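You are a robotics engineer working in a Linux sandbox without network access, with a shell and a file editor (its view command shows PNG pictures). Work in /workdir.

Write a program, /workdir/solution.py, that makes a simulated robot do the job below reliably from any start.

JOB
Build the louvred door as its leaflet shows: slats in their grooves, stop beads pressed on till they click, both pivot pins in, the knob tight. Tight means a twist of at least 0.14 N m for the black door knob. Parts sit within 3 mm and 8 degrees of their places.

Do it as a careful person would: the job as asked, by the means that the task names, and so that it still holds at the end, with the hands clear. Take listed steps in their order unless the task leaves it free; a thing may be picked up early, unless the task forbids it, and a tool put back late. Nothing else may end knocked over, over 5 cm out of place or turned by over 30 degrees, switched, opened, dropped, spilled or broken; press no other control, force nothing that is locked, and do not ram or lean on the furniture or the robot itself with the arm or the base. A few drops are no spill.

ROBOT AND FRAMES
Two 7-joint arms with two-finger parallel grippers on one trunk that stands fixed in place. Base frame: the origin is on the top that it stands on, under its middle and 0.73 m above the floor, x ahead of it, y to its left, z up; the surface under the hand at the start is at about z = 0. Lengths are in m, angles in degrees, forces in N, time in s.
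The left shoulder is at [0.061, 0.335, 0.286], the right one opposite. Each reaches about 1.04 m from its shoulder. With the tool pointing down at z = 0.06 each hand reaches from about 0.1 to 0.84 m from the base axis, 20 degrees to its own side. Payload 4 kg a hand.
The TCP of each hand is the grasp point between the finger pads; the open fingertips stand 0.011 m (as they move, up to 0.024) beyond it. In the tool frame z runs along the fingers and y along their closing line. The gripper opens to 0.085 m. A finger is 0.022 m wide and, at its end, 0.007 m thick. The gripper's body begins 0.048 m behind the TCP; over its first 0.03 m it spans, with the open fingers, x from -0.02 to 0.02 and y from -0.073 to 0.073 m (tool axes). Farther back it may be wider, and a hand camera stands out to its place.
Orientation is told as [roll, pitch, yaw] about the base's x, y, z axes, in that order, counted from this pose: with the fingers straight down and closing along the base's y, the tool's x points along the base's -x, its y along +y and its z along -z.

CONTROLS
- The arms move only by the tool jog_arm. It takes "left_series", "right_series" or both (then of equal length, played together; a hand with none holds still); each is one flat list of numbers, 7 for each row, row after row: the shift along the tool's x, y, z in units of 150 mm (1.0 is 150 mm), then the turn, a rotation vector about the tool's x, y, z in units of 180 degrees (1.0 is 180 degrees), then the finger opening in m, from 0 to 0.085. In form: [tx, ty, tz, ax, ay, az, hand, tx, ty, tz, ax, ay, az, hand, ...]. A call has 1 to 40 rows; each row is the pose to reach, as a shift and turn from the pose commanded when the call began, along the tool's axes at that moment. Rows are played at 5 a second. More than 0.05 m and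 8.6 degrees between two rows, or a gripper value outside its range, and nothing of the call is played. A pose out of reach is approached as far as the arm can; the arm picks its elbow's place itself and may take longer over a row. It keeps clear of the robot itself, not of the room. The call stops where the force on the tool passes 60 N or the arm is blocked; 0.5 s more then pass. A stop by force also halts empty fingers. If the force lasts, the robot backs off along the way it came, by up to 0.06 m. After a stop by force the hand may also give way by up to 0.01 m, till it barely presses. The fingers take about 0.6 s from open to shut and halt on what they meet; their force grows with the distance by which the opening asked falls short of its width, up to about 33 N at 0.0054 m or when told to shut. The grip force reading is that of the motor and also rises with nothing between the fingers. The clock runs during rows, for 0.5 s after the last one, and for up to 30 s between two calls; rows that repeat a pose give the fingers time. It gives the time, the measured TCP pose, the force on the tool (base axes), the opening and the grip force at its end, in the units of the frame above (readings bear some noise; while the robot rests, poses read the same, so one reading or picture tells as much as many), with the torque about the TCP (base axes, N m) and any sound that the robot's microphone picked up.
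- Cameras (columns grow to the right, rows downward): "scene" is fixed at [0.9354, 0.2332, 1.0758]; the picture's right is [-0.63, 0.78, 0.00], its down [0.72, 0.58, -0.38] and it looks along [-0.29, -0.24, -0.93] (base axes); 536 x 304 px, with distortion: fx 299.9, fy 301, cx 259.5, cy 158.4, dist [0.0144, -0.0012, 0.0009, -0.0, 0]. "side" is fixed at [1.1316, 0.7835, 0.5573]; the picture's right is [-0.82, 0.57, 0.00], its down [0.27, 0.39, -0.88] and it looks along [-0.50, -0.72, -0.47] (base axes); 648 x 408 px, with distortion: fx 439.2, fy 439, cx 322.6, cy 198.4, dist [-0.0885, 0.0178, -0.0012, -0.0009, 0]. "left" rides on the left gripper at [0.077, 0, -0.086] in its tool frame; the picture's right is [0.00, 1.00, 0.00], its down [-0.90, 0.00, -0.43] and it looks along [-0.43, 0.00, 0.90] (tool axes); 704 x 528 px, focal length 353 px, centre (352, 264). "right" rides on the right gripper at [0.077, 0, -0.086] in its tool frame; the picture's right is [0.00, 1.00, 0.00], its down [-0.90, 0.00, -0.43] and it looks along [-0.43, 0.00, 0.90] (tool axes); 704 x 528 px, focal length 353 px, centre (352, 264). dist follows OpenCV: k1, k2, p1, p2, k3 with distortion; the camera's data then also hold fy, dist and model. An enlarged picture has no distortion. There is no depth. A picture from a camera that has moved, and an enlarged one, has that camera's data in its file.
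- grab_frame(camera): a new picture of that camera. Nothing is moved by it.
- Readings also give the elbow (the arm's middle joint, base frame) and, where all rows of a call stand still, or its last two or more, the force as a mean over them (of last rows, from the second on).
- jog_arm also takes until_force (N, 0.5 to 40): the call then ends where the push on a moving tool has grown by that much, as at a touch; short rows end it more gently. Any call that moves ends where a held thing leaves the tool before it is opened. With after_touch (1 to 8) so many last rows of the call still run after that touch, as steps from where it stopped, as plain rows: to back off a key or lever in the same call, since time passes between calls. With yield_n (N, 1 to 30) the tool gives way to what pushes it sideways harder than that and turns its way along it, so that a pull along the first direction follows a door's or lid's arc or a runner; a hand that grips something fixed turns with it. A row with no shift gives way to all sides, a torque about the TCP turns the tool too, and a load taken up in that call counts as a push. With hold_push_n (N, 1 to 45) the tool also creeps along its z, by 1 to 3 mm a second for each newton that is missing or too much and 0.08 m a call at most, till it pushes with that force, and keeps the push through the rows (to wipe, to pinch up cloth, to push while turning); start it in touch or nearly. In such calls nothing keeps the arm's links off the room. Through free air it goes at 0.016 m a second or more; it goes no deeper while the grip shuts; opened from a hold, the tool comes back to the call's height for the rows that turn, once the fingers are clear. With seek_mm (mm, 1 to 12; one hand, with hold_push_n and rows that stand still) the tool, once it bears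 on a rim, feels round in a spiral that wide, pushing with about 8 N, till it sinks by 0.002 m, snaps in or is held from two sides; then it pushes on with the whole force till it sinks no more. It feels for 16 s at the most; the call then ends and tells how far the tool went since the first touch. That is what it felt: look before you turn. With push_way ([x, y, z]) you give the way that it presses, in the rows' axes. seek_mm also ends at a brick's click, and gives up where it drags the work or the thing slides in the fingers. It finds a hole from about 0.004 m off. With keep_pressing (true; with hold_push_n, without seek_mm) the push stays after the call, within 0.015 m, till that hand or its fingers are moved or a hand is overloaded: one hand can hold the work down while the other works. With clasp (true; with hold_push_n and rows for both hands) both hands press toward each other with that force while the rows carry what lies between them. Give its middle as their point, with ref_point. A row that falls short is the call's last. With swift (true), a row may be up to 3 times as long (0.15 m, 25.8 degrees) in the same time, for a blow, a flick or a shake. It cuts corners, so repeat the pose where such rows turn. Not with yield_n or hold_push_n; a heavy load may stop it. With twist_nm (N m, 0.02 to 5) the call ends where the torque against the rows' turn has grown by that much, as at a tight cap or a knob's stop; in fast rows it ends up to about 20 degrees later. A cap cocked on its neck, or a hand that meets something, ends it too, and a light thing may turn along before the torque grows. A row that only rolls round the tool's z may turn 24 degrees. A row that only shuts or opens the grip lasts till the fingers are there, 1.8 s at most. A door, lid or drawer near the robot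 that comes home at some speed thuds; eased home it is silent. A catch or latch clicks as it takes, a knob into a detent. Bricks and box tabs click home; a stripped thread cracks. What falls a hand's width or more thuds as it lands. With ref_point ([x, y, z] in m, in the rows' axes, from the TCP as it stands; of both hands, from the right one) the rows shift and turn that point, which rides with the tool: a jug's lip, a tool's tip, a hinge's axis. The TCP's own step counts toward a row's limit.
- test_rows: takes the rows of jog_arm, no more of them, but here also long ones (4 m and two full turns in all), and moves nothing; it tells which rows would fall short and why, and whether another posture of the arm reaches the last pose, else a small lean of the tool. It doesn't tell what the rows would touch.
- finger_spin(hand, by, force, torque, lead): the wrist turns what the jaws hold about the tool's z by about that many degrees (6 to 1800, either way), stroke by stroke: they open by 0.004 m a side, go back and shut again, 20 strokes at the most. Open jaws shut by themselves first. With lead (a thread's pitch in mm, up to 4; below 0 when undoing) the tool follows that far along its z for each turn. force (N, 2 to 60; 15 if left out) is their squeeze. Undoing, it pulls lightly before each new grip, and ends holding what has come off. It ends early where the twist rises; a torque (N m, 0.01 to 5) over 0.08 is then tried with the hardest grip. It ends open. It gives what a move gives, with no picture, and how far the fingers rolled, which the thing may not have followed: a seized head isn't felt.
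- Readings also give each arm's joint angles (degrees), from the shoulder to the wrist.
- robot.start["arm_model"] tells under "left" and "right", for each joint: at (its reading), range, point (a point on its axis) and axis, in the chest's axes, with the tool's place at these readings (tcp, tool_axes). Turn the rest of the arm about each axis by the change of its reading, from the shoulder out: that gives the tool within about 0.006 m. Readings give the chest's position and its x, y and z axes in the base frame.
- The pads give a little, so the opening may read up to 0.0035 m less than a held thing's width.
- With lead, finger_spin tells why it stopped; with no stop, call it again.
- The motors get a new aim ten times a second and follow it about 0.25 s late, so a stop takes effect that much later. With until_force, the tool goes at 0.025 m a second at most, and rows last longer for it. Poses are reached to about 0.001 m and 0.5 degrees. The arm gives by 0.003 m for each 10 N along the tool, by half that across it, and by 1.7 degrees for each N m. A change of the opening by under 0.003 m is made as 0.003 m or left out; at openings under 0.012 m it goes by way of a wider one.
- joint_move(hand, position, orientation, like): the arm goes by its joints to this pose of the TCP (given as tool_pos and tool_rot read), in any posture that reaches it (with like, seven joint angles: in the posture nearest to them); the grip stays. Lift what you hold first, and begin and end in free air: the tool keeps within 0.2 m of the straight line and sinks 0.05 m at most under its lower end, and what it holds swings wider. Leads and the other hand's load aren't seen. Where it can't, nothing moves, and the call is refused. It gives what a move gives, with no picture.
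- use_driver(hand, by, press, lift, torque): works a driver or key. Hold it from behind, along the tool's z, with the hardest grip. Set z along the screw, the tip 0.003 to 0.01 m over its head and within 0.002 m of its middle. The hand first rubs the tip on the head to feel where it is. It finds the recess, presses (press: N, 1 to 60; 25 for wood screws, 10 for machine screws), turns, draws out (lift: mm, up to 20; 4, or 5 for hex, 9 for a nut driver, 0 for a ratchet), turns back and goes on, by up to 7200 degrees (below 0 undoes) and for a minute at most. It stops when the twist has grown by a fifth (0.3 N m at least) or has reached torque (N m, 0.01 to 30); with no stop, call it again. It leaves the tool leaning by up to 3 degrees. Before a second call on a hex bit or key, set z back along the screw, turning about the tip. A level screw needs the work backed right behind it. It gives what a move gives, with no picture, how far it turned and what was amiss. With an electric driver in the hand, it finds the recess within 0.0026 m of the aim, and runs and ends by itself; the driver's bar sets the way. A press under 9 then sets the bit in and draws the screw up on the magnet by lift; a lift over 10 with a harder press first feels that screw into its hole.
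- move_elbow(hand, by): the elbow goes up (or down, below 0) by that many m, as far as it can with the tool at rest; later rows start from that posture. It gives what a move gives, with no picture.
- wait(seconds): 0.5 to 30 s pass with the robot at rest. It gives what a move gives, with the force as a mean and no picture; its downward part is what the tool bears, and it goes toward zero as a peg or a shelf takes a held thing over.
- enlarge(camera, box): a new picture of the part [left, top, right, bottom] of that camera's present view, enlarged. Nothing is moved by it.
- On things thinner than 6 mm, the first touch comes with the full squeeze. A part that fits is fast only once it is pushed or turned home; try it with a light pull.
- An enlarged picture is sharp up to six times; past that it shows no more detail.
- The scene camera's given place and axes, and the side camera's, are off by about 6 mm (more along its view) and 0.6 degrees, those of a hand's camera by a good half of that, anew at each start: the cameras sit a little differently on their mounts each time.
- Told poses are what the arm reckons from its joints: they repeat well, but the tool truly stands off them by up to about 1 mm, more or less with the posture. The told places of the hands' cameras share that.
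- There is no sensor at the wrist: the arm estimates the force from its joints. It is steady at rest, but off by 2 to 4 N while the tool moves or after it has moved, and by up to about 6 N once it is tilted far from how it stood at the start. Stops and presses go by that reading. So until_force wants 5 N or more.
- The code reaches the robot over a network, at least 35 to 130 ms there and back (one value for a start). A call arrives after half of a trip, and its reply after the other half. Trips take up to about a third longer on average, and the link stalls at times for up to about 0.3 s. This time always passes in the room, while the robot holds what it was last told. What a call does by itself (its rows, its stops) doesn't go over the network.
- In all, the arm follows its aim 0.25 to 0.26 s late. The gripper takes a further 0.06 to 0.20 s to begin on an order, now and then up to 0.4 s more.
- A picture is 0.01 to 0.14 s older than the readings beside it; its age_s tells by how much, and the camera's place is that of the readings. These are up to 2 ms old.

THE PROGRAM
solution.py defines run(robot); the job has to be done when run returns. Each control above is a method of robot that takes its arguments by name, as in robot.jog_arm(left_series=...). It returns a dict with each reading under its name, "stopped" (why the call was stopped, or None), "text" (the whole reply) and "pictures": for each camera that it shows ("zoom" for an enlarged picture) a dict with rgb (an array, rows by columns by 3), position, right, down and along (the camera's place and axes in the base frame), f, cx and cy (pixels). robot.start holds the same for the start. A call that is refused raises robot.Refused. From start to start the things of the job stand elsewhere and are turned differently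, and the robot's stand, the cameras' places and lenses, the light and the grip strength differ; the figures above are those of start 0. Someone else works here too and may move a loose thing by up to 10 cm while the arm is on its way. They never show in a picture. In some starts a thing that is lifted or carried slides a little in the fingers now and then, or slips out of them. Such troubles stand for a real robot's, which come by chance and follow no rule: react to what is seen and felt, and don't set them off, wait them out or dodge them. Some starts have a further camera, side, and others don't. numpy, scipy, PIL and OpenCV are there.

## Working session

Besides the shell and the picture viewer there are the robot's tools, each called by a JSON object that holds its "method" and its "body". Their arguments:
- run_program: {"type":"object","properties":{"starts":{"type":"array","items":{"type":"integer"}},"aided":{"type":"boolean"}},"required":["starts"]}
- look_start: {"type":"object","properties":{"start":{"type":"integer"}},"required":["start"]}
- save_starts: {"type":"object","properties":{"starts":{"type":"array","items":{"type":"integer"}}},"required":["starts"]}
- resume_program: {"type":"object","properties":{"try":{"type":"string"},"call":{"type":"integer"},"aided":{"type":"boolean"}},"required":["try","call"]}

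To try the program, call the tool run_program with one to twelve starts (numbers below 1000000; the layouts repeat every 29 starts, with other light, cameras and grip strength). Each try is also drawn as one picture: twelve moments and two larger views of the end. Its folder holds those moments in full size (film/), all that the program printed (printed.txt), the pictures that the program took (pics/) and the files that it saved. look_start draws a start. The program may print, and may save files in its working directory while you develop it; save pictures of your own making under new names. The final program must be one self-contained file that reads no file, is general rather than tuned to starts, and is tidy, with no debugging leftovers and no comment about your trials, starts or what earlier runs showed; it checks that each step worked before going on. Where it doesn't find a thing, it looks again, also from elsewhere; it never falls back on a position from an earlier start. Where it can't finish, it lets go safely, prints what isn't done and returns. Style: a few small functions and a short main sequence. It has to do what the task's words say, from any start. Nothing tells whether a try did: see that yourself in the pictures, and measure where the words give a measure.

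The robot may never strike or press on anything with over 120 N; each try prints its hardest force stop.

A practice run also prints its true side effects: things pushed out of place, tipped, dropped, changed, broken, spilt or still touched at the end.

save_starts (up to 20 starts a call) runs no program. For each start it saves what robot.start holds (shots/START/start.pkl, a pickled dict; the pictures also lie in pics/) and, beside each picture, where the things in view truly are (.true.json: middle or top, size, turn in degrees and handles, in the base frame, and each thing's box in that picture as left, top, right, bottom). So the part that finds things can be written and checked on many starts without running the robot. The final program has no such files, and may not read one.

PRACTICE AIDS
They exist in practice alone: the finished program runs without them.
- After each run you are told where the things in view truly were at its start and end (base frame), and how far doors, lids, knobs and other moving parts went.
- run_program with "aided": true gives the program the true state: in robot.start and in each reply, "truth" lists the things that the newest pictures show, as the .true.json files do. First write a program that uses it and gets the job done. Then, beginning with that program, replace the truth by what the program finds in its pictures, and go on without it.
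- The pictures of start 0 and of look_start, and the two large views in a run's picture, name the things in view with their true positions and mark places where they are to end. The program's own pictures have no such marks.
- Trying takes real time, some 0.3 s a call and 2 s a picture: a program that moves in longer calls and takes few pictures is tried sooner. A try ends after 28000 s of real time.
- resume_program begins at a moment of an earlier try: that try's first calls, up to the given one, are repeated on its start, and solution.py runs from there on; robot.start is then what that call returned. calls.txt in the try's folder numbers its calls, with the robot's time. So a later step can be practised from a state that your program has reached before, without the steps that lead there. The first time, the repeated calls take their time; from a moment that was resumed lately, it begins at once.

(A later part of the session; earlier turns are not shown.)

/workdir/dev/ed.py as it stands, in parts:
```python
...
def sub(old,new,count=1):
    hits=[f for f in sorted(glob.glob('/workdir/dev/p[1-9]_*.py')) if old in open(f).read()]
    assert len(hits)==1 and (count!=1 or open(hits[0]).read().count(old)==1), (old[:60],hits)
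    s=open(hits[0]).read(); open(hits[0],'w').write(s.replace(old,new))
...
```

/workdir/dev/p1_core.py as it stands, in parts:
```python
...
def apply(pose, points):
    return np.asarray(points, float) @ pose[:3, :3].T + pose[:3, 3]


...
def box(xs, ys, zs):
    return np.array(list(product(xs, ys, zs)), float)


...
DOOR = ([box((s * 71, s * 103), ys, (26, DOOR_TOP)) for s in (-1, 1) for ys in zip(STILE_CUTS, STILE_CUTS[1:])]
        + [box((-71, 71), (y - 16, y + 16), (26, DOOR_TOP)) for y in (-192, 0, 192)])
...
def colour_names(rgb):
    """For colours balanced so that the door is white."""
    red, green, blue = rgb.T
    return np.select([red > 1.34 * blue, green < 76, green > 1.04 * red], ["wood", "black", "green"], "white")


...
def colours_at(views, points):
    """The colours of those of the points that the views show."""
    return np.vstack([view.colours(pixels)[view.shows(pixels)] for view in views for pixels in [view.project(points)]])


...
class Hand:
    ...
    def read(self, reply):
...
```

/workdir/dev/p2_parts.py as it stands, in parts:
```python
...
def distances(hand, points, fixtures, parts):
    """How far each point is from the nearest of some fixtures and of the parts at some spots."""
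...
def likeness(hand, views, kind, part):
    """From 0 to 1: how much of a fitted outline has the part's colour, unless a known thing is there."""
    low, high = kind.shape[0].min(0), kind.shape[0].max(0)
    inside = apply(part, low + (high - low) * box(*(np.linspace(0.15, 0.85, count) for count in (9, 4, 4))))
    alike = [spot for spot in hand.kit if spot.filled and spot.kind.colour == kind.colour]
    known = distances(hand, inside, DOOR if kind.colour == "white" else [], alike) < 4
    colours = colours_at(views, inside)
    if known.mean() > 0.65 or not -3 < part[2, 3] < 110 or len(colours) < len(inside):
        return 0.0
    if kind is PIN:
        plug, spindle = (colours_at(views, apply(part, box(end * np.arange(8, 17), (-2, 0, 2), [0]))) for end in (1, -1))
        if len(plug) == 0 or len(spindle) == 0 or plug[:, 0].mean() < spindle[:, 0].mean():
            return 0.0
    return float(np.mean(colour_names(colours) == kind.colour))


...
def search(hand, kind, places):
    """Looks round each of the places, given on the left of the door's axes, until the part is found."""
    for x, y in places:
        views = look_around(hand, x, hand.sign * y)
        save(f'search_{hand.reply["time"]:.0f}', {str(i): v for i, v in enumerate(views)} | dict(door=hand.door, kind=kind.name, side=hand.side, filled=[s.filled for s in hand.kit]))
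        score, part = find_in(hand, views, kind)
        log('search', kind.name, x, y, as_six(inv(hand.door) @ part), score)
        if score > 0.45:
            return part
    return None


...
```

```bash
cd /workdir; cat dev/p3_steps.py dev/p4_main.py dev/hook.py dev/build.sh
```

```text
# ---------------------------------------------------------------- slats

def slat_grip(hand, home):
    """The hand in the slat's axes: clear of the stud, both ends in view, leaning as far as reach needs."""
    for lean in range(21, 45, 3):
        grip = grip_at(-7 - lean / 2, 6 + lean / 8, lean)
        if hand.reaches(shift(z=22) @ hand.door @ home @ shift(z=46) @ grip):
            return grip
    raise Trouble("a groove is out of reach")


def slat_slid(view, slat):
    """Whether an end of the slat's top edge is not seen where it should be."""
    xs, offsets = np.arange(-6, 8, 0.25), []
    for end in (-1, 1):
        pixels = view.project(apply(slat, box(end * (77 + xs), (-0.8, 0, 0.8), [16]))).reshape(-1, 3, 2)
        rgb = view.colours(pixels).mean(1)
        steps = np.abs(rgb[4:] - rgb[:-4]).mean(1)
        first = np.argmax(np.r_[steps[:-4] > 6, True])
        offsets.append(xs[2 + first + steps[first:first + 4].argmax()])
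    log('ends', np.array(offsets))
    return np.abs(offsets).max() > 1.4


def place_slat(hand, spot, stray):
    """The slat goes in with its near end a little ahead, then slides home by its own weight."""
    home = spot.pose
    grip = slat_grip(hand, home)
    held = fetch(hand, SLAT, grip, stray)
    ready = hand.door @ home @ shift(1, 0, 46) @ turn(Y, -3) @ inv(held)
    hand.go(hand.risen(108), shift(z=22) @ ready, ready)
    view = hand.look()
    save(f'ready_{hand.reply["time"]:.0f}', dict(view=view, pose=hand.pose, held=held, door=hand.door))
    if not hand.holds() or slat_slid(view, hand.pose @ held):
        raise Trouble("a slat slid in the fingers")
    door = sight_door(hand, [view], placed(hand.pose @ held, SLAT.shape))
    beside_rail = home[1, 3] - hand.sign * BAY_Y > 50
    last = 27.6 + 4 * beside_rail - min(apply(inv(held), [(-11, 0, 0), (11, 0, 0)])[:, 2])
    way = [door @ home @ shift(dx, 0, lift) @ turn(Y, -tilt) @ inv(held)
           for dx, lift, tilt in ((1, 37.5, 3), (-2, 36.5, 3), (-2, 31.5, 1.5), (0, last, 0))]
    hand.move(way[0], None, way[1], None, way[2], way[3], None, step=3, until_force=25)
    log('in', as_six(inv(way[3]) @ hand.pose), hand.force)
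    if hand.reply["stopped"] or slat_slid(hand.look(), hand.pose @ held):
        hand.go(ready)
        raise Trouble("a slat caught on its grooves")
    hand.move(11, None, None)
    hand.go(door @ home @ shift(z=50) @ grip)


def check_slat(hand, spot):
    home = hand.door @ spot.pose
    pose = home @ turn(X, 22) @ shift(z=70) @ slat_grip(hand, spot.pose)
    hand.go(pose)
    home = home @ turn(X, -1.4)
    view = hand.look()
    found, share = locate([view], SLAT.shape, home, (0.7, 0.5, 3, 0.3, 2, 0.1), (8, 4, 2), whiteness,
                          spacing=4, hidden_by=fitted_pieces(hand))
    offset = as_six(inv(home) @ found)
    log('home', offset, share)
    save(f'out_{hand.reply["time"]:.0f}', dict(view=view, home=home))
    if share < 0.5 or offset[2] > 5 or abs(offset[4]) > 3:
        raise Trouble("a slat is not home")


# ---------------------------------------------------------------- stop beads

def place_bead(hand, spot, stray):
    """Sets the bead on its two pegs and presses it down."""
    grip = grip_at(0, -3.5)
    home = hand.door @ spot.pose
    above = leaning(hand, home @ shift(z=25) @ grip, 15)
    hand.go(hand.risen(110), 50, shift(z=15) @ above, above)
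    found, share = locate([hand.look()], PEGS, home, (2, 2, 0.4, 0.02, 0.02, 0.3), (8, 4, 2), woodiness, spacing=2)
    log('pegs', as_six(inv(home) @ found), share)
    home = found if share > 0.4 else home
    held = fetch(hand, BEAD, grip, stray)
    hand.go(hand.risen(92), home @ shift(z=28) @ inv(held), home @ shift(z=18) @ inv(held))
    view = hand.look()
    found, share = locate([view], BEAD.shape, hand.pose @ held, (3, 2, 3, 6, 4, 0.5), (24, 12, 6, 2), greenness, spacing=5)
    log('held', as_six(inv(hand.pose @ held) @ found), share, hand.opening)
    save(f'bead_{hand.reply["time"]:.0f}', dict(view=view, pose=hand.pose, held=held, door=hand.door))
    if not hand.holds() or share < 0.6:
        raise Trouble("a stop bead slid in the fingers")
    held = inv(hand.pose) @ found
    hand.go(home @ shift(z=11) @ inv(held), step=3)
    hand.heard = ""
    hand.press(-Z, 7, 8)
    log('light', as_six(inv(home) @ hand.pose @ held), hand.force, hand.heard)
    if (inv(home) @ hand.pose @ held)[2, 3] > 4.5:
        hand.press(-Z, 25, 3, seek_mm=3)
    elif "snap" not in hand.heard:
        hand.press(-Z, 28)
    log('pressed', as_six(inv(home) @ hand.pose @ held), hand.force, hand.heard)
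    hand.move(38, None)
    hand.go(shift(z=30) @ hand.pose)


def check_bead(hand, spot):
    """Presses the bead with the fingertips if it has not clicked, and sees that it lies flat."""
    home = hand.door @ spot.pose
    top = leaning(hand, home @ grip_at(0, 5.5), 25)
    clicked, hand.heard = "snap" in hand.heard, ""
    for pressed in (False, True):
        hand.go(50, shift(z=25) @ top)
        found, share = locate([hand.look()], BEAD.shape, home, (1.5, 1.5, 3, 3, 3, 0.5), (12, 6, 2), greenness, spacing=5)
        offset = as_six(inv(home) @ found)
        log('lies', offset, share, clicked, hand.heard)
        if share < 0.6 or norm(offset[:2]) > 4:
            break
        if (clicked or pressed) and offset[2] < 3.5 and abs(offset[4]) < 1.2:
            return
        if not pressed:
            hand.go(0, None, None, shift(z=12) @ top)
            hand.press(-Z, 45, 15)
            hand.go(shift(z=25) @ top)
    raise Trouble("a stop bead is not home")


# ---------------------------------------------------------------- pivot pins

def place_pin(hand, spot, stray):
    """Starts the pin in its hole; the fingers leave no room to push it all the way."""
    held = fetch(hand, PIN, grip_at(-1.5, -6), stray)
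    ready = hand.door @ spot.pose @ shift(-40) @ inv(held)
    hand.go(hand.risen(50), at_height(ready, max(hand.pose[2, 3], ready[2, 3])), ready)
    home = sight_door(hand, [hand.look()]) @ spot.pose
    if not hand.holds():
        raise Trouble("a pivot pin slid out of the fingers")
    hand.go(home @ shift(-28) @ inv(held), step=6)
    hand.move(home @ shift(-10) @ inv(held), None, step=2, until_force=8)
    log('in', as_six(inv(home) @ hand.pose @ held), hand.force)
    if (inv(home) @ hand.pose @ held)[0, 3] < -16:
        hand.go(ready)
        raise Trouble("a pivot pin met the rim of its hole")
    hand.move(30, None)
    hand.go(shift(z=25) @ hand.pose)


def pin_gap(hand, spot):
    """How far the pin's collar stands off the door."""
    hand.go(hand.risen(70), 60, leaning(hand, hand.door @ spot.pose @ grip_at(-85, 30), 0))
    view = hand.look()
    home = sight_door(hand, [view]) @ spot.pose
    fits = [locate([view], PIN.shape[1:], home @ shift(-gap), (3, 0.5, 0.5, 0.01, 0.5, 0.5), (6, 3, 2), whiteness, spacing=3)
            for gap in (0, 5, 10, 15)]
    found, share = max(fits, key=lambda result: result[1])
    log('pin', as_six(inv(home) @ found), share)
    save(f'pin_{hand.reply["time"]:.0f}', dict(view=view, home=home, found=found))
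    if share < 0.4:
        raise Trouble("a pivot pin is not in its hole")
    return -(inv(home) @ found)[0, 3]


def press_pins(left, right):
    """Pushes the two pins home against each other, since the jig slides under a push from one side."""
    homes = {hand: next(spot for spot in spots(hand, PIN) if spot.in_door) for hand in (left, right)}
    for force in (20, 42):
        ends = {hand: leaning(hand, hand.door @ spot.pose @ grip_at(-31, -7), 25) for hand, spot in homes.items()}
        inward = left.door[:3, 1] * -1
        for hand, end in ends.items():
            start = shift(*inward * hand.sign * -20) @ end
            hand.go(hand.risen(65), 0, shift(z=28) @ start, None, start)
        for hand, end in ends.items():
            hand.move(end, None, step=4, until_force=30 if hand is right else 8)
        left.press(inward, force, 12)
        log('pushed', [as_six(inv(hand.door @ spot.pose) @ hand.pose)[:3] for hand, spot in homes.items()], left.force)
        for hand in homes:
            hand.go(shift(*inward * hand.sign * -12) @ hand.pose)
        if max([pin_gap(hand, spot) for hand, spot in homes.items()]) < 1.8:
            return
    raise Trouble("a pivot pin is not home")


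# ---------------------------------------------------------------- knob

def find_knob(hands):
    for places in ([(170, 80)], [(170, 300), (0, 130), (0, 360)]):
        for hand in hands:
            knob = search(hand, KNOB, places)
            park(hand)
            if knob is not None:
                upright = min(KNOB.lies[:2], key=lambda lie: norm(lie[:3, 2] - knob[:3, 2]))
                return shift(*knob[:3, 3]) @ upright if norm(upright[:3, 2] - knob[:3, 2]) < 0.3 else knob
    raise Trouble("the knob is not to be seen")


def pick_knob(hands, knob):
    for hand in sorted(hands, key=lambda hand: norm(knob[:3, 3] - hand.shoulder)):
        grip = choose_grip(hand, KNOB, knob, KNOB.grips)
        if grip is not None:
            held = pick(hand, KNOB, knob, grip)
            hand.lift()
            return hand, held
    raise Trouble("the knob cannot be gripped")


def clear_knob_away(hands):
    """Moves the knob to an emptied rack if it stands where the fingers need room for a bead or a pin."""
    knob = find_knob(hands)
    x, y, _ = (inv(hands[0].door) @ knob)[:3, 3]
    if min(np.hypot(x - a, abs(y) - b) for a, b in ((180, 125), (180, 320), (95, 235), (100, 280), (105, 335))) < 62:
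        hand, held = pick_knob(hands, knob)
        goal = apply(hand.door, (-30, hand.sign * 330, BOARD_TOP + 16))
        hand.rest = shift(*goal - knob[:3, 3]) @ hand.rest
        put_down(hand)
        park(hand)


def turn_knob_over(hand, held):
    """Passes the knob, held by its stem, to the other hand. Returns its pose in that hand."""
    middle, level = meeting(hand)
    knob = middle @ turn(Y, 90)
    taken = grip_at(0, -1) @ turn(Z, 180)
    hand.other.go(54, knob @ taken @ shift(z=-130))
    offer = max((knob @ turned @ inv(held) for turned in KNOB.turns), key=lambda pose: pose[0, 0])
    hand.go(shift(0, hand.sign * 100) @ shift(*middle[:3, 3]) @ down(180), offer)
    take_over(hand, knob @ taken)
    park(hand)
    hand.other.lift()
    return inv(taken)


def start_knob(hands):
    """Sets the knob on the stud."""
    hand, held = pick_knob(hands, find_knob(hands))
    if held[2, 2] > 0:
        hand, held = hand.other, turn_knob_over(hand, held)
    home = hand.door @ spots(hand, KNOB)[0].pose
    grip = choose_grip(hand, KNOB, home @ shift(z=3), [(inv(held), 0)], steepest=80)
    if grip is None:
        raise Trouble("the stud is out of reach")
    home = home @ grip @ held
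    hand.rest = shift(*apply(hand.door, (-30, hand.sign * 330, BOARD_TOP + 16)) - home[:3, 3]) @ home @ inv(held)
    hand.go(at_height(home @ inv(held), 130), home @ shift(z=24) @ inv(held))
    view = hand.look()
    found, share = locate([view], KNOB.shape, hand.pose @ held, (2, 1, 2, 3, 3, 0.01), (12, 6, 2), darkness, spacing=3)
    log('held', as_six(inv(hand.pose @ held) @ found), share, hand.opening)
    save(f'knob_{hand.reply["time"]:.0f}', dict(view=view, pose=hand.pose, held=held, door=hand.door))
    if not hand.holds() or share < 0.4:
        raise Trouble("the knob slid in the fingers")
    door = sight_door(hand, [view], placed(found, KNOB.shape))
    home, held = door @ inv(hand.door) @ home, held @ shift(*(inv(hand.pose @ held) @ found)[:3, 3])
    hand.go(home @ shift(z=16) @ inv(held), step=4)
    hand.press(-Z, 6, 8)
    log('on', as_six(inv(home) @ hand.pose @ held), hand.force)
    if (inv(home) @ hand.pose @ held)[2, 3] > 7:
        hand.press(-Z, 8, 3, seek_mm=4)
        log('on', as_six(inv(home) @ hand.pose @ held), hand.force)
    if (inv(home) @ hand.pose @ held)[2, 3] > 7:
        raise Trouble("the knob does not go on the stud")
    hand.move(46, None, None)
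    hand.go(hand.pose @ shift(z=-40))
    return hand


def sight_knob(hand):
    """The pose of the knob on its stud, by a picture from above."""
    home = hand.door @ spots(hand, KNOB)[0].pose
    hand.go(46, shift(*home[:3, 3]) @ grip_at(0, 35))
    view = hand.look()
    knob, share = locate([view], KNOB.shape, home @ shift(z=2), (1, 1, 2, 1, 1, 0.01), (10, 5, 2), darkness, spacing=3)
    log('knob', as_six(inv(home) @ knob), share)
    save(f'stud_{hand.reply["time"]:.0f}', dict(view=view, home=home, found=knob))
    if share < 0.6:
        raise Trouble("the knob is not on the stud")
    return sight_door(hand, [view], placed(knob, KNOB.shape)) @ spots(hand, KNOB)[0].pose


def fit_knob(hands):
    hand = start_knob(hands)
    home = sight_knob(hand)
    hand.go(shift(*home[:3, 3]) @ grip_at(0, 0), step=15)
    for _ in range(6):
        hand.read(hand.robot.finger_spin(hand=hand.side, by=720, force=20, torque=KNOB_TORQUE, lead=1.0))
        log([l for l in hand.reply['text'].splitlines() if not l.startswith(('left_', 'right_', 'chest'))], as_six(inv(home) @ hand.pose)[:3])
        if hand.reply["stopped"]:
            break
    tight = "twist" in (hand.reply["stopped"] or "")
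    hand.go(46, None, shift(z=35) @ hand.pose)
    sight_knob(hand)
    if not tight:
        raise Trouble("the knob does not get tight")
    spots(hand, KNOB)[0].filled = True


# ---------------------------------------------------------------- the job

KNOB_TORQUE = 0.22
WHERE_TO_LOOK = {SLAT: [(0, 230), (0, 100), (0, 380), (160, 230)],
                 BEAD: [(130, 180), (0, 100), (170, 330), (0, 330), (170, 0)],
                 PIN: [(100, 300), (180, 380), (-20, 330), (160, 130)]}


def stand_clear(hands):
    """Puts down what the hands hold and takes them out of the way."""
    for hand in sorted(hands, key=Hand.holds):
        try:
            if hand.holds() and hand.other.holds():
                hand.move(hand.opening + 20, None, None, hand.pose @ shift(z=-60))
            elif hand.holds():
                hand.lift()
                put_down(hand)
            park(hand)
        except Trouble:
            hand.move(min(hand.opening + 12, OPEN), None, None, hand.risen(160))


def insist(hands, step, *args, tries=6):
    for left_over in reversed(range(tries)):
        try:
            log('==', step.__name__, [getattr(a, 'side', getattr(a, 'name', '')) for a in args], max(h.reply['time'] for h in hands))
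            return step(*args)
        except Trouble as trouble:
            if not left_over:
                raise
            print(f"{trouble}; trying again")
            stand_clear(hands)


def fit_next(hand, kind, place, check):
    """Fits one more part of a kind on this hand's side, after finding any that went astray."""
    own = spots(hand, kind)
    goal, stray = next(spot for spot in own if spot.in_door and not spot.filled), None
    if sum(spot.filled for spot in own) < len(own) / 2:
        stray = search(hand, kind, WHERE_TO_LOOK[kind])
    there = [spot for spot in own if stray is not None and spot.in_door and lies_at(hand, spot, stray)]
    if there:
        goal = there[0]
    else:
        place(hand, goal, stray)
    check(hand, goal)
    goal.filled = True


def fit_all(hands, kind, place, check):
    for hand in hands:
        for _ in range(len(spots(hand, kind)) // 2):
            insist(hands, fit_next, hand, kind, place, check)
        park(hand)


def build(robot, hands):
    door = find_door(robot, hands)
    for hand in hands:
        calibrate(hand, door)
        park(hand)
    keep(hands, 'calibrated')
    fit_all(hands, SLAT, place_slat, check_slat)
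    keep(hands, 'slats')
    insist(hands, clear_knob_away, hands)
    fit_all(hands, BEAD, place_bead, check_bead)
    keep(hands, 'beads')
    fit_all(hands, PIN, place_pin, pin_gap)
    insist(hands, press_pins, *hands, tries=2)
    stand_clear(hands)
    keep(hands, 'pins')
    insist(hands, fit_knob, hands)


def run(robot):
    kit = lay_out_kit()
    left, right = hands = Hand(robot, "left", kit), Hand(robot, "right", kit)
    left.other, right.other = right, left
    try:
        build(robot, hands)
        print("The door is built.")
    except (Trouble, robot.Refused) as trouble:
        missing = [spot.kind.name for spot in kit if spot.in_door and not spot.filled]
        print(f"Not finished: {trouble}. Not fitted:", {name: missing.count(name) for name in missing})
    if left.door is not None and right.door is not None:
        stand_clear(hands)


import pickle, time as _time
np.set_printoptions(precision=2, suppress=True, linewidth=200)
def log(*a): print(*[round(float(v), 2) if isinstance(v, (float, np.floating)) else v for v in a])
def save(name, d):
    d = dict(d)
    for k, v in d.items():
        if isinstance(v, View):
            d[k] = dict(v.__dict__); d[k]['rgb'] = v.rgb.astype(np.float16)
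    pickle.dump(d, open(name + '.pkl', 'wb'))
_move = Hand.move
def _logged(self, *way, **kw):
    r = _move(self, *way, **kw)
    extra = [l for l in r['text'].split('\n') if not l.startswith(('left_', 'right_', 'time', 'chest', 'hardest press', 'left joints', 'right joints', 'stops so far', 'heard: snap'))]
    if extra or r['stopped']: print('   !', self.side, r['time'], extra, self.force, r[self.side + '_joint angles'])
    return r
Hand.move = _logged
def keep(hands, name='state'):
    print('KEEP', name, max(h.reply['time'] for h in hands))
    pickle.dump([(h.lens, h.door, h.grip, [s.filled for s in h.kit], h.gain) for h in hands], open(name + '.pkl', 'wb'))
def restore(robot, path):
    st = pickle.load(open(path, 'rb')); s0 = pickle.load(open('/workdir/shots/0/start.pkl', 'rb'))
    robot.start.setdefault('arm_model', s0['arm_model'])
    robot.start['pictures'] = {**s0['pictures'], **robot.start.get('pictures', {})}
    kit = lay_out_kit()
    hands = [Hand(robot, 'left', kit), Hand(robot, 'right', kit)]
    hands[0].other, hands[1].other = hands[1], hands[0]
    for h, s in zip(hands, st): h.lens, h.door, h.grip = s[:3]; h.gain = s[4]
    for spot, f in zip(kit, st[0][3]): spot.filled = f
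    return hands
#!/bin/bash
cd /workdir; cat dev/p[1-9]_*.py dev/hook.py $@ > solution.py; python -c "import ast;ast.parse(open('solution.py').read());exec(open('solution.py').read())" && date
```

```bash
cd /workdir; cat dev/t8.py dev/dv.py dev/ed.py dev/pl.sh; ls runs 2>/dev/null | tail -5; ls -d */ | head -30
```

```text
exec(open('/workdir/dev/dv.py').read())
for run,w in (('016_start5',(240,231,210)),('016_start6',(233,224,203))):
    for f in sorted(glob.glob(f'/workdir/runs/{run}/search_*'),key=lambda f:int(f.split('_')[-1][:-4]))[:3]:
        d=rd(f); h=FakeHand(d); views=[d[str(i)] for i in range(3)]
        for v in views: v.rgb=v.rgb*np.float32(220/np.array(w))
        t=time.time(); sc,p=find_in(h,views,SLAT); print(f[-25:],round(sc,2),as_six(inv(h.door)@p),round(time.time()-t))
        t=time.time(); g=choose_grip(h,SLAT,p,[(slat_grip(h,h.kit[2].pose),-15)]+SLAT.grips); print('   ',None if g is None else as_six(inv(down(180))@shift(*-p[:3,3])@p@g),round(time.time()-t))
for f in glob.glob('/workdir/runs/016_start[56]/ready_*'):
    d=rd(f); print(f[-20:],end=' '); slat_slid(d['view'],d['pose']@d['held'])
import sys,glob,pickle,json,time; sys.path.insert(0,'/workdir/dev')
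import builtins
src=''.join(open(f).read() for f in sorted(glob.glob('/workdir/dev/p[0-9]_*.py')))
exec(src)
np.set_printoptions(precision=2,suppress=True,linewidth=200)
def log(*a): print(*[round(float(v), 2) if isinstance(v, (float, np.floating)) else v for v in a])
def save(*a): pass
def rd(f):
    d=pickle.load(open(f,'rb'))
    for k,v in d.items():
        if isinstance(v,dict) and 'rgb' in v:
            w=View.__new__(View); w.__dict__.update(v); w.rgb=w.rgb.astype(np.float32); d[k]=w
    return d
def pic(f):
    d=json.load(open(f[:-4]+'.json')); d['rgb']=cv2.imread(f)[:,:,::-1].copy(); return d
def draw(view,items,crop=None,s=2,spacing=6,blockers=False):
    im=cv2.resize(np.clip(view.rgb,0,255).astype(np.uint8)[:,:,::-1].copy(),None,fx=s,fy=s,interpolation=cv2.INTER_CUBIC)
    for (shape,pose,*hid),col in zip(items,[(0,0,255),(0,255,0),(255,0,0),(0,255,255)]*9):
        p,n=outline(view,shape,pose,spacing,*hid)
        for u in view.project(apply(pose,p)): cv2.circle(im,tuple(int(round(v)) for v in (u+.5)*s-.5),1,col,-1)
    if blockers:
        for b in view.blockers:
            q=view.project(b); q=q[np.isfinite(q[:,0])]; cv2.polylines(im,[((q[hull(q)[0]]+.5)*s).astype(np.int32)],True,(255,255,0))
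    if crop: im=im[int(crop[1]*s):int(crop[3]*s),int(crop[0]*s):int(crop[2]*s)]
    return im
def sheet(ims,cols,out='/workdir/m.png'):
    h=max(i.shape[0] for i in ims); w=max(i.shape[1] for i in ims)
    ims=[np.pad(i,((0,h-i.shape[0]),(0,w-i.shape[1]),(0,0))) for i in ims]
    while len(ims)%cols: ims.append(np.zeros_like(ims[0]))
    cv2.imwrite(out,np.vstack([np.hstack(ims[i:i+cols]) for i in range(0,len(ims),cols)]))
class FakeHand:
    def __init__(s,d):
        s.door=d['door']; s.side=d['side']; s.sign=1 if s.side=='left' else -1; s.kit=lay_out_kit()
        for sp,f in zip(s.kit,d['filled']): sp.filled=f
        s.shoulder=np.array([61,335*s.sign,286.]); s.other=s
    reaches=Hand.reaches
KINDS={k.name:k for k in (SLAT,BEAD,PIN,KNOB)}
import glob
def sub(old,new,count=1):
    hits=[f for f in sorted(glob.glob('/workdir/dev/p[1-9]_*.py')) if old in open(f).read()]
    assert len(hits)==1 and (count!=1 or open(hits[0]).read().count(old)==1), (old[:60],hits)
    s=open(hits[0]).read(); open(hits[0],'w').write(s.replace(old,new))
def block(start,end,new):
    hits=[f for f in sorted(glob.glob('/workdir/dev/p[1-9]_*.py')) if start in open(f).read()]
    assert len(hits)==1,(start,hits)
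    s=open(hits[0]).read(); a=s.index(start); b=s.index(end,a+1) if end else len(s)
    open(hits[0],'w').write(s[:a]+new+s[b:])
#!/bin/bash
# compact print log
grep -v "^   ! [a-z]* [0-9.]* \['hardest press[^']*', 'stops so far: [0-9]*'\]" /workdir/runs/$1/printed.txt | sed -e "s/'hardest press of base, trunk or arm so far: [0-9]* N', 'stops so far: [0-9]*'//; s/; the commanded pose[^]]*//" | cut -c1-${2:-200}
015_start2
015_start3
015_start5
016_start5
016_start6
dev/
pics/
runs/
shots/
start0/
```

```bash
cd /workdir; cat > /tmp/e.py <<'EOF'
exec(open('/workdir/dev/ed.py').read())
sub('''    inside = apply(part, low + (high - low) * box(*(np.linspace(0.15, 0.85, count) for count in (9, 4, 4))))
    alike = [spot for spot in hand.kit if spot.filled and spot.kind.colour == kind.colour]
    known = distances(hand, inside, DOOR if kind.colour == "white" else [], alike) < 4
    colours = colours_at(views, inside)
    if known.mean() > 0.65 or not -3 < part[2, 3] < 110 or len(colours) < len(inside):
        return 0.0
''','''    inside, whole = (apply(part, low + (high - low) * box(*[np.linspace(rim, 1 - rim, 6)] * 3)) for rim in (0.15, 0.03))
    alike = [spot for spot in hand.kit if spot.filled and spot.kind.colour == kind.colour]
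    gaps = distances(hand, whole, DOOR if kind.colour == "white" else [], alike)
    colours = colours_at(views, inside)
    if np.mean(gaps < 4) > 0.65 or not -3 < part[2, 3] < 110 or len(colours) < len(inside):
        return 0.0
''')
sub('''    return float(np.mean(colour_names(colours) == kind.colour))
''','''    return np.mean(colour_names(colours) == kind.colour) * max(0.0, 1 - 4 * np.mean(gaps < -0.5))
''')
EOF
python /tmp/e.py; python dev/t8.py 2>&1 | head -20
```

```text
016_start5/search_100.pkl 0.9 [-30.75 255.82  28.74   0.18  -0.01  -0.05] 6
    [-17.5   -0.01  -8.62   0.16  21.01   0.14] 0
016_start5/search_135.pkl 0.9 [-30.71 255.65  29.1    0.4   -0.15   0.01] 5
    [-17.52   0.05  -8.58   0.39  21.15   0.12] 0
016_start5/search_182.pkl 0.95 [-30.62 255.6   29.49 179.99  -0.1    0.15] 4
    [-17.51  -0.04  -8.6   -0.03  21.1    0.12] 0
016_start6/search_128.pkl 0.97 [ -42.68  316.03   28.64 -179.96    0.12   -0.11] 8
    [-17.51  -0.06  -8.6    0.    21.07   0.21] 0
016_start6/search_194.pkl 0.58 [-29.06 389.82  60.51  44.97  -0.4   -0.03] 6
    [-0.03  2.83 -2.83 44.97  0.45  0.16] 0
016_start6/search_238.pkl 0.52 [-116.95  -42.6    14.84   61.37  -58.98  -78.96] 6
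    None 1
start6/ready_296.pkl ends [-0.25  0.5 ]
start6/ready_255.pkl ends [-0.5  0.5]
_start6/ready_89.pkl ends [-0.25 -0.5 ]
_start6/ready_72.pkl ends [0.  0.5]
start6/ready_504.pkl ends [0.   0.25]
start5/ready_503.pkl ends [ 4.5 -2.5]
start5/ready_232.pkl ends [ 0.  -0.5]
start5/ready_278.pkl ends [-0.75 -0.25]
```

```bash
cd /workdir; sed -i 's/if score > 0.45:/if score > 0.6:/' dev/p2_parts.py; dev/build.sh
```

```text
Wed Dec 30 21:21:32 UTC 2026
```

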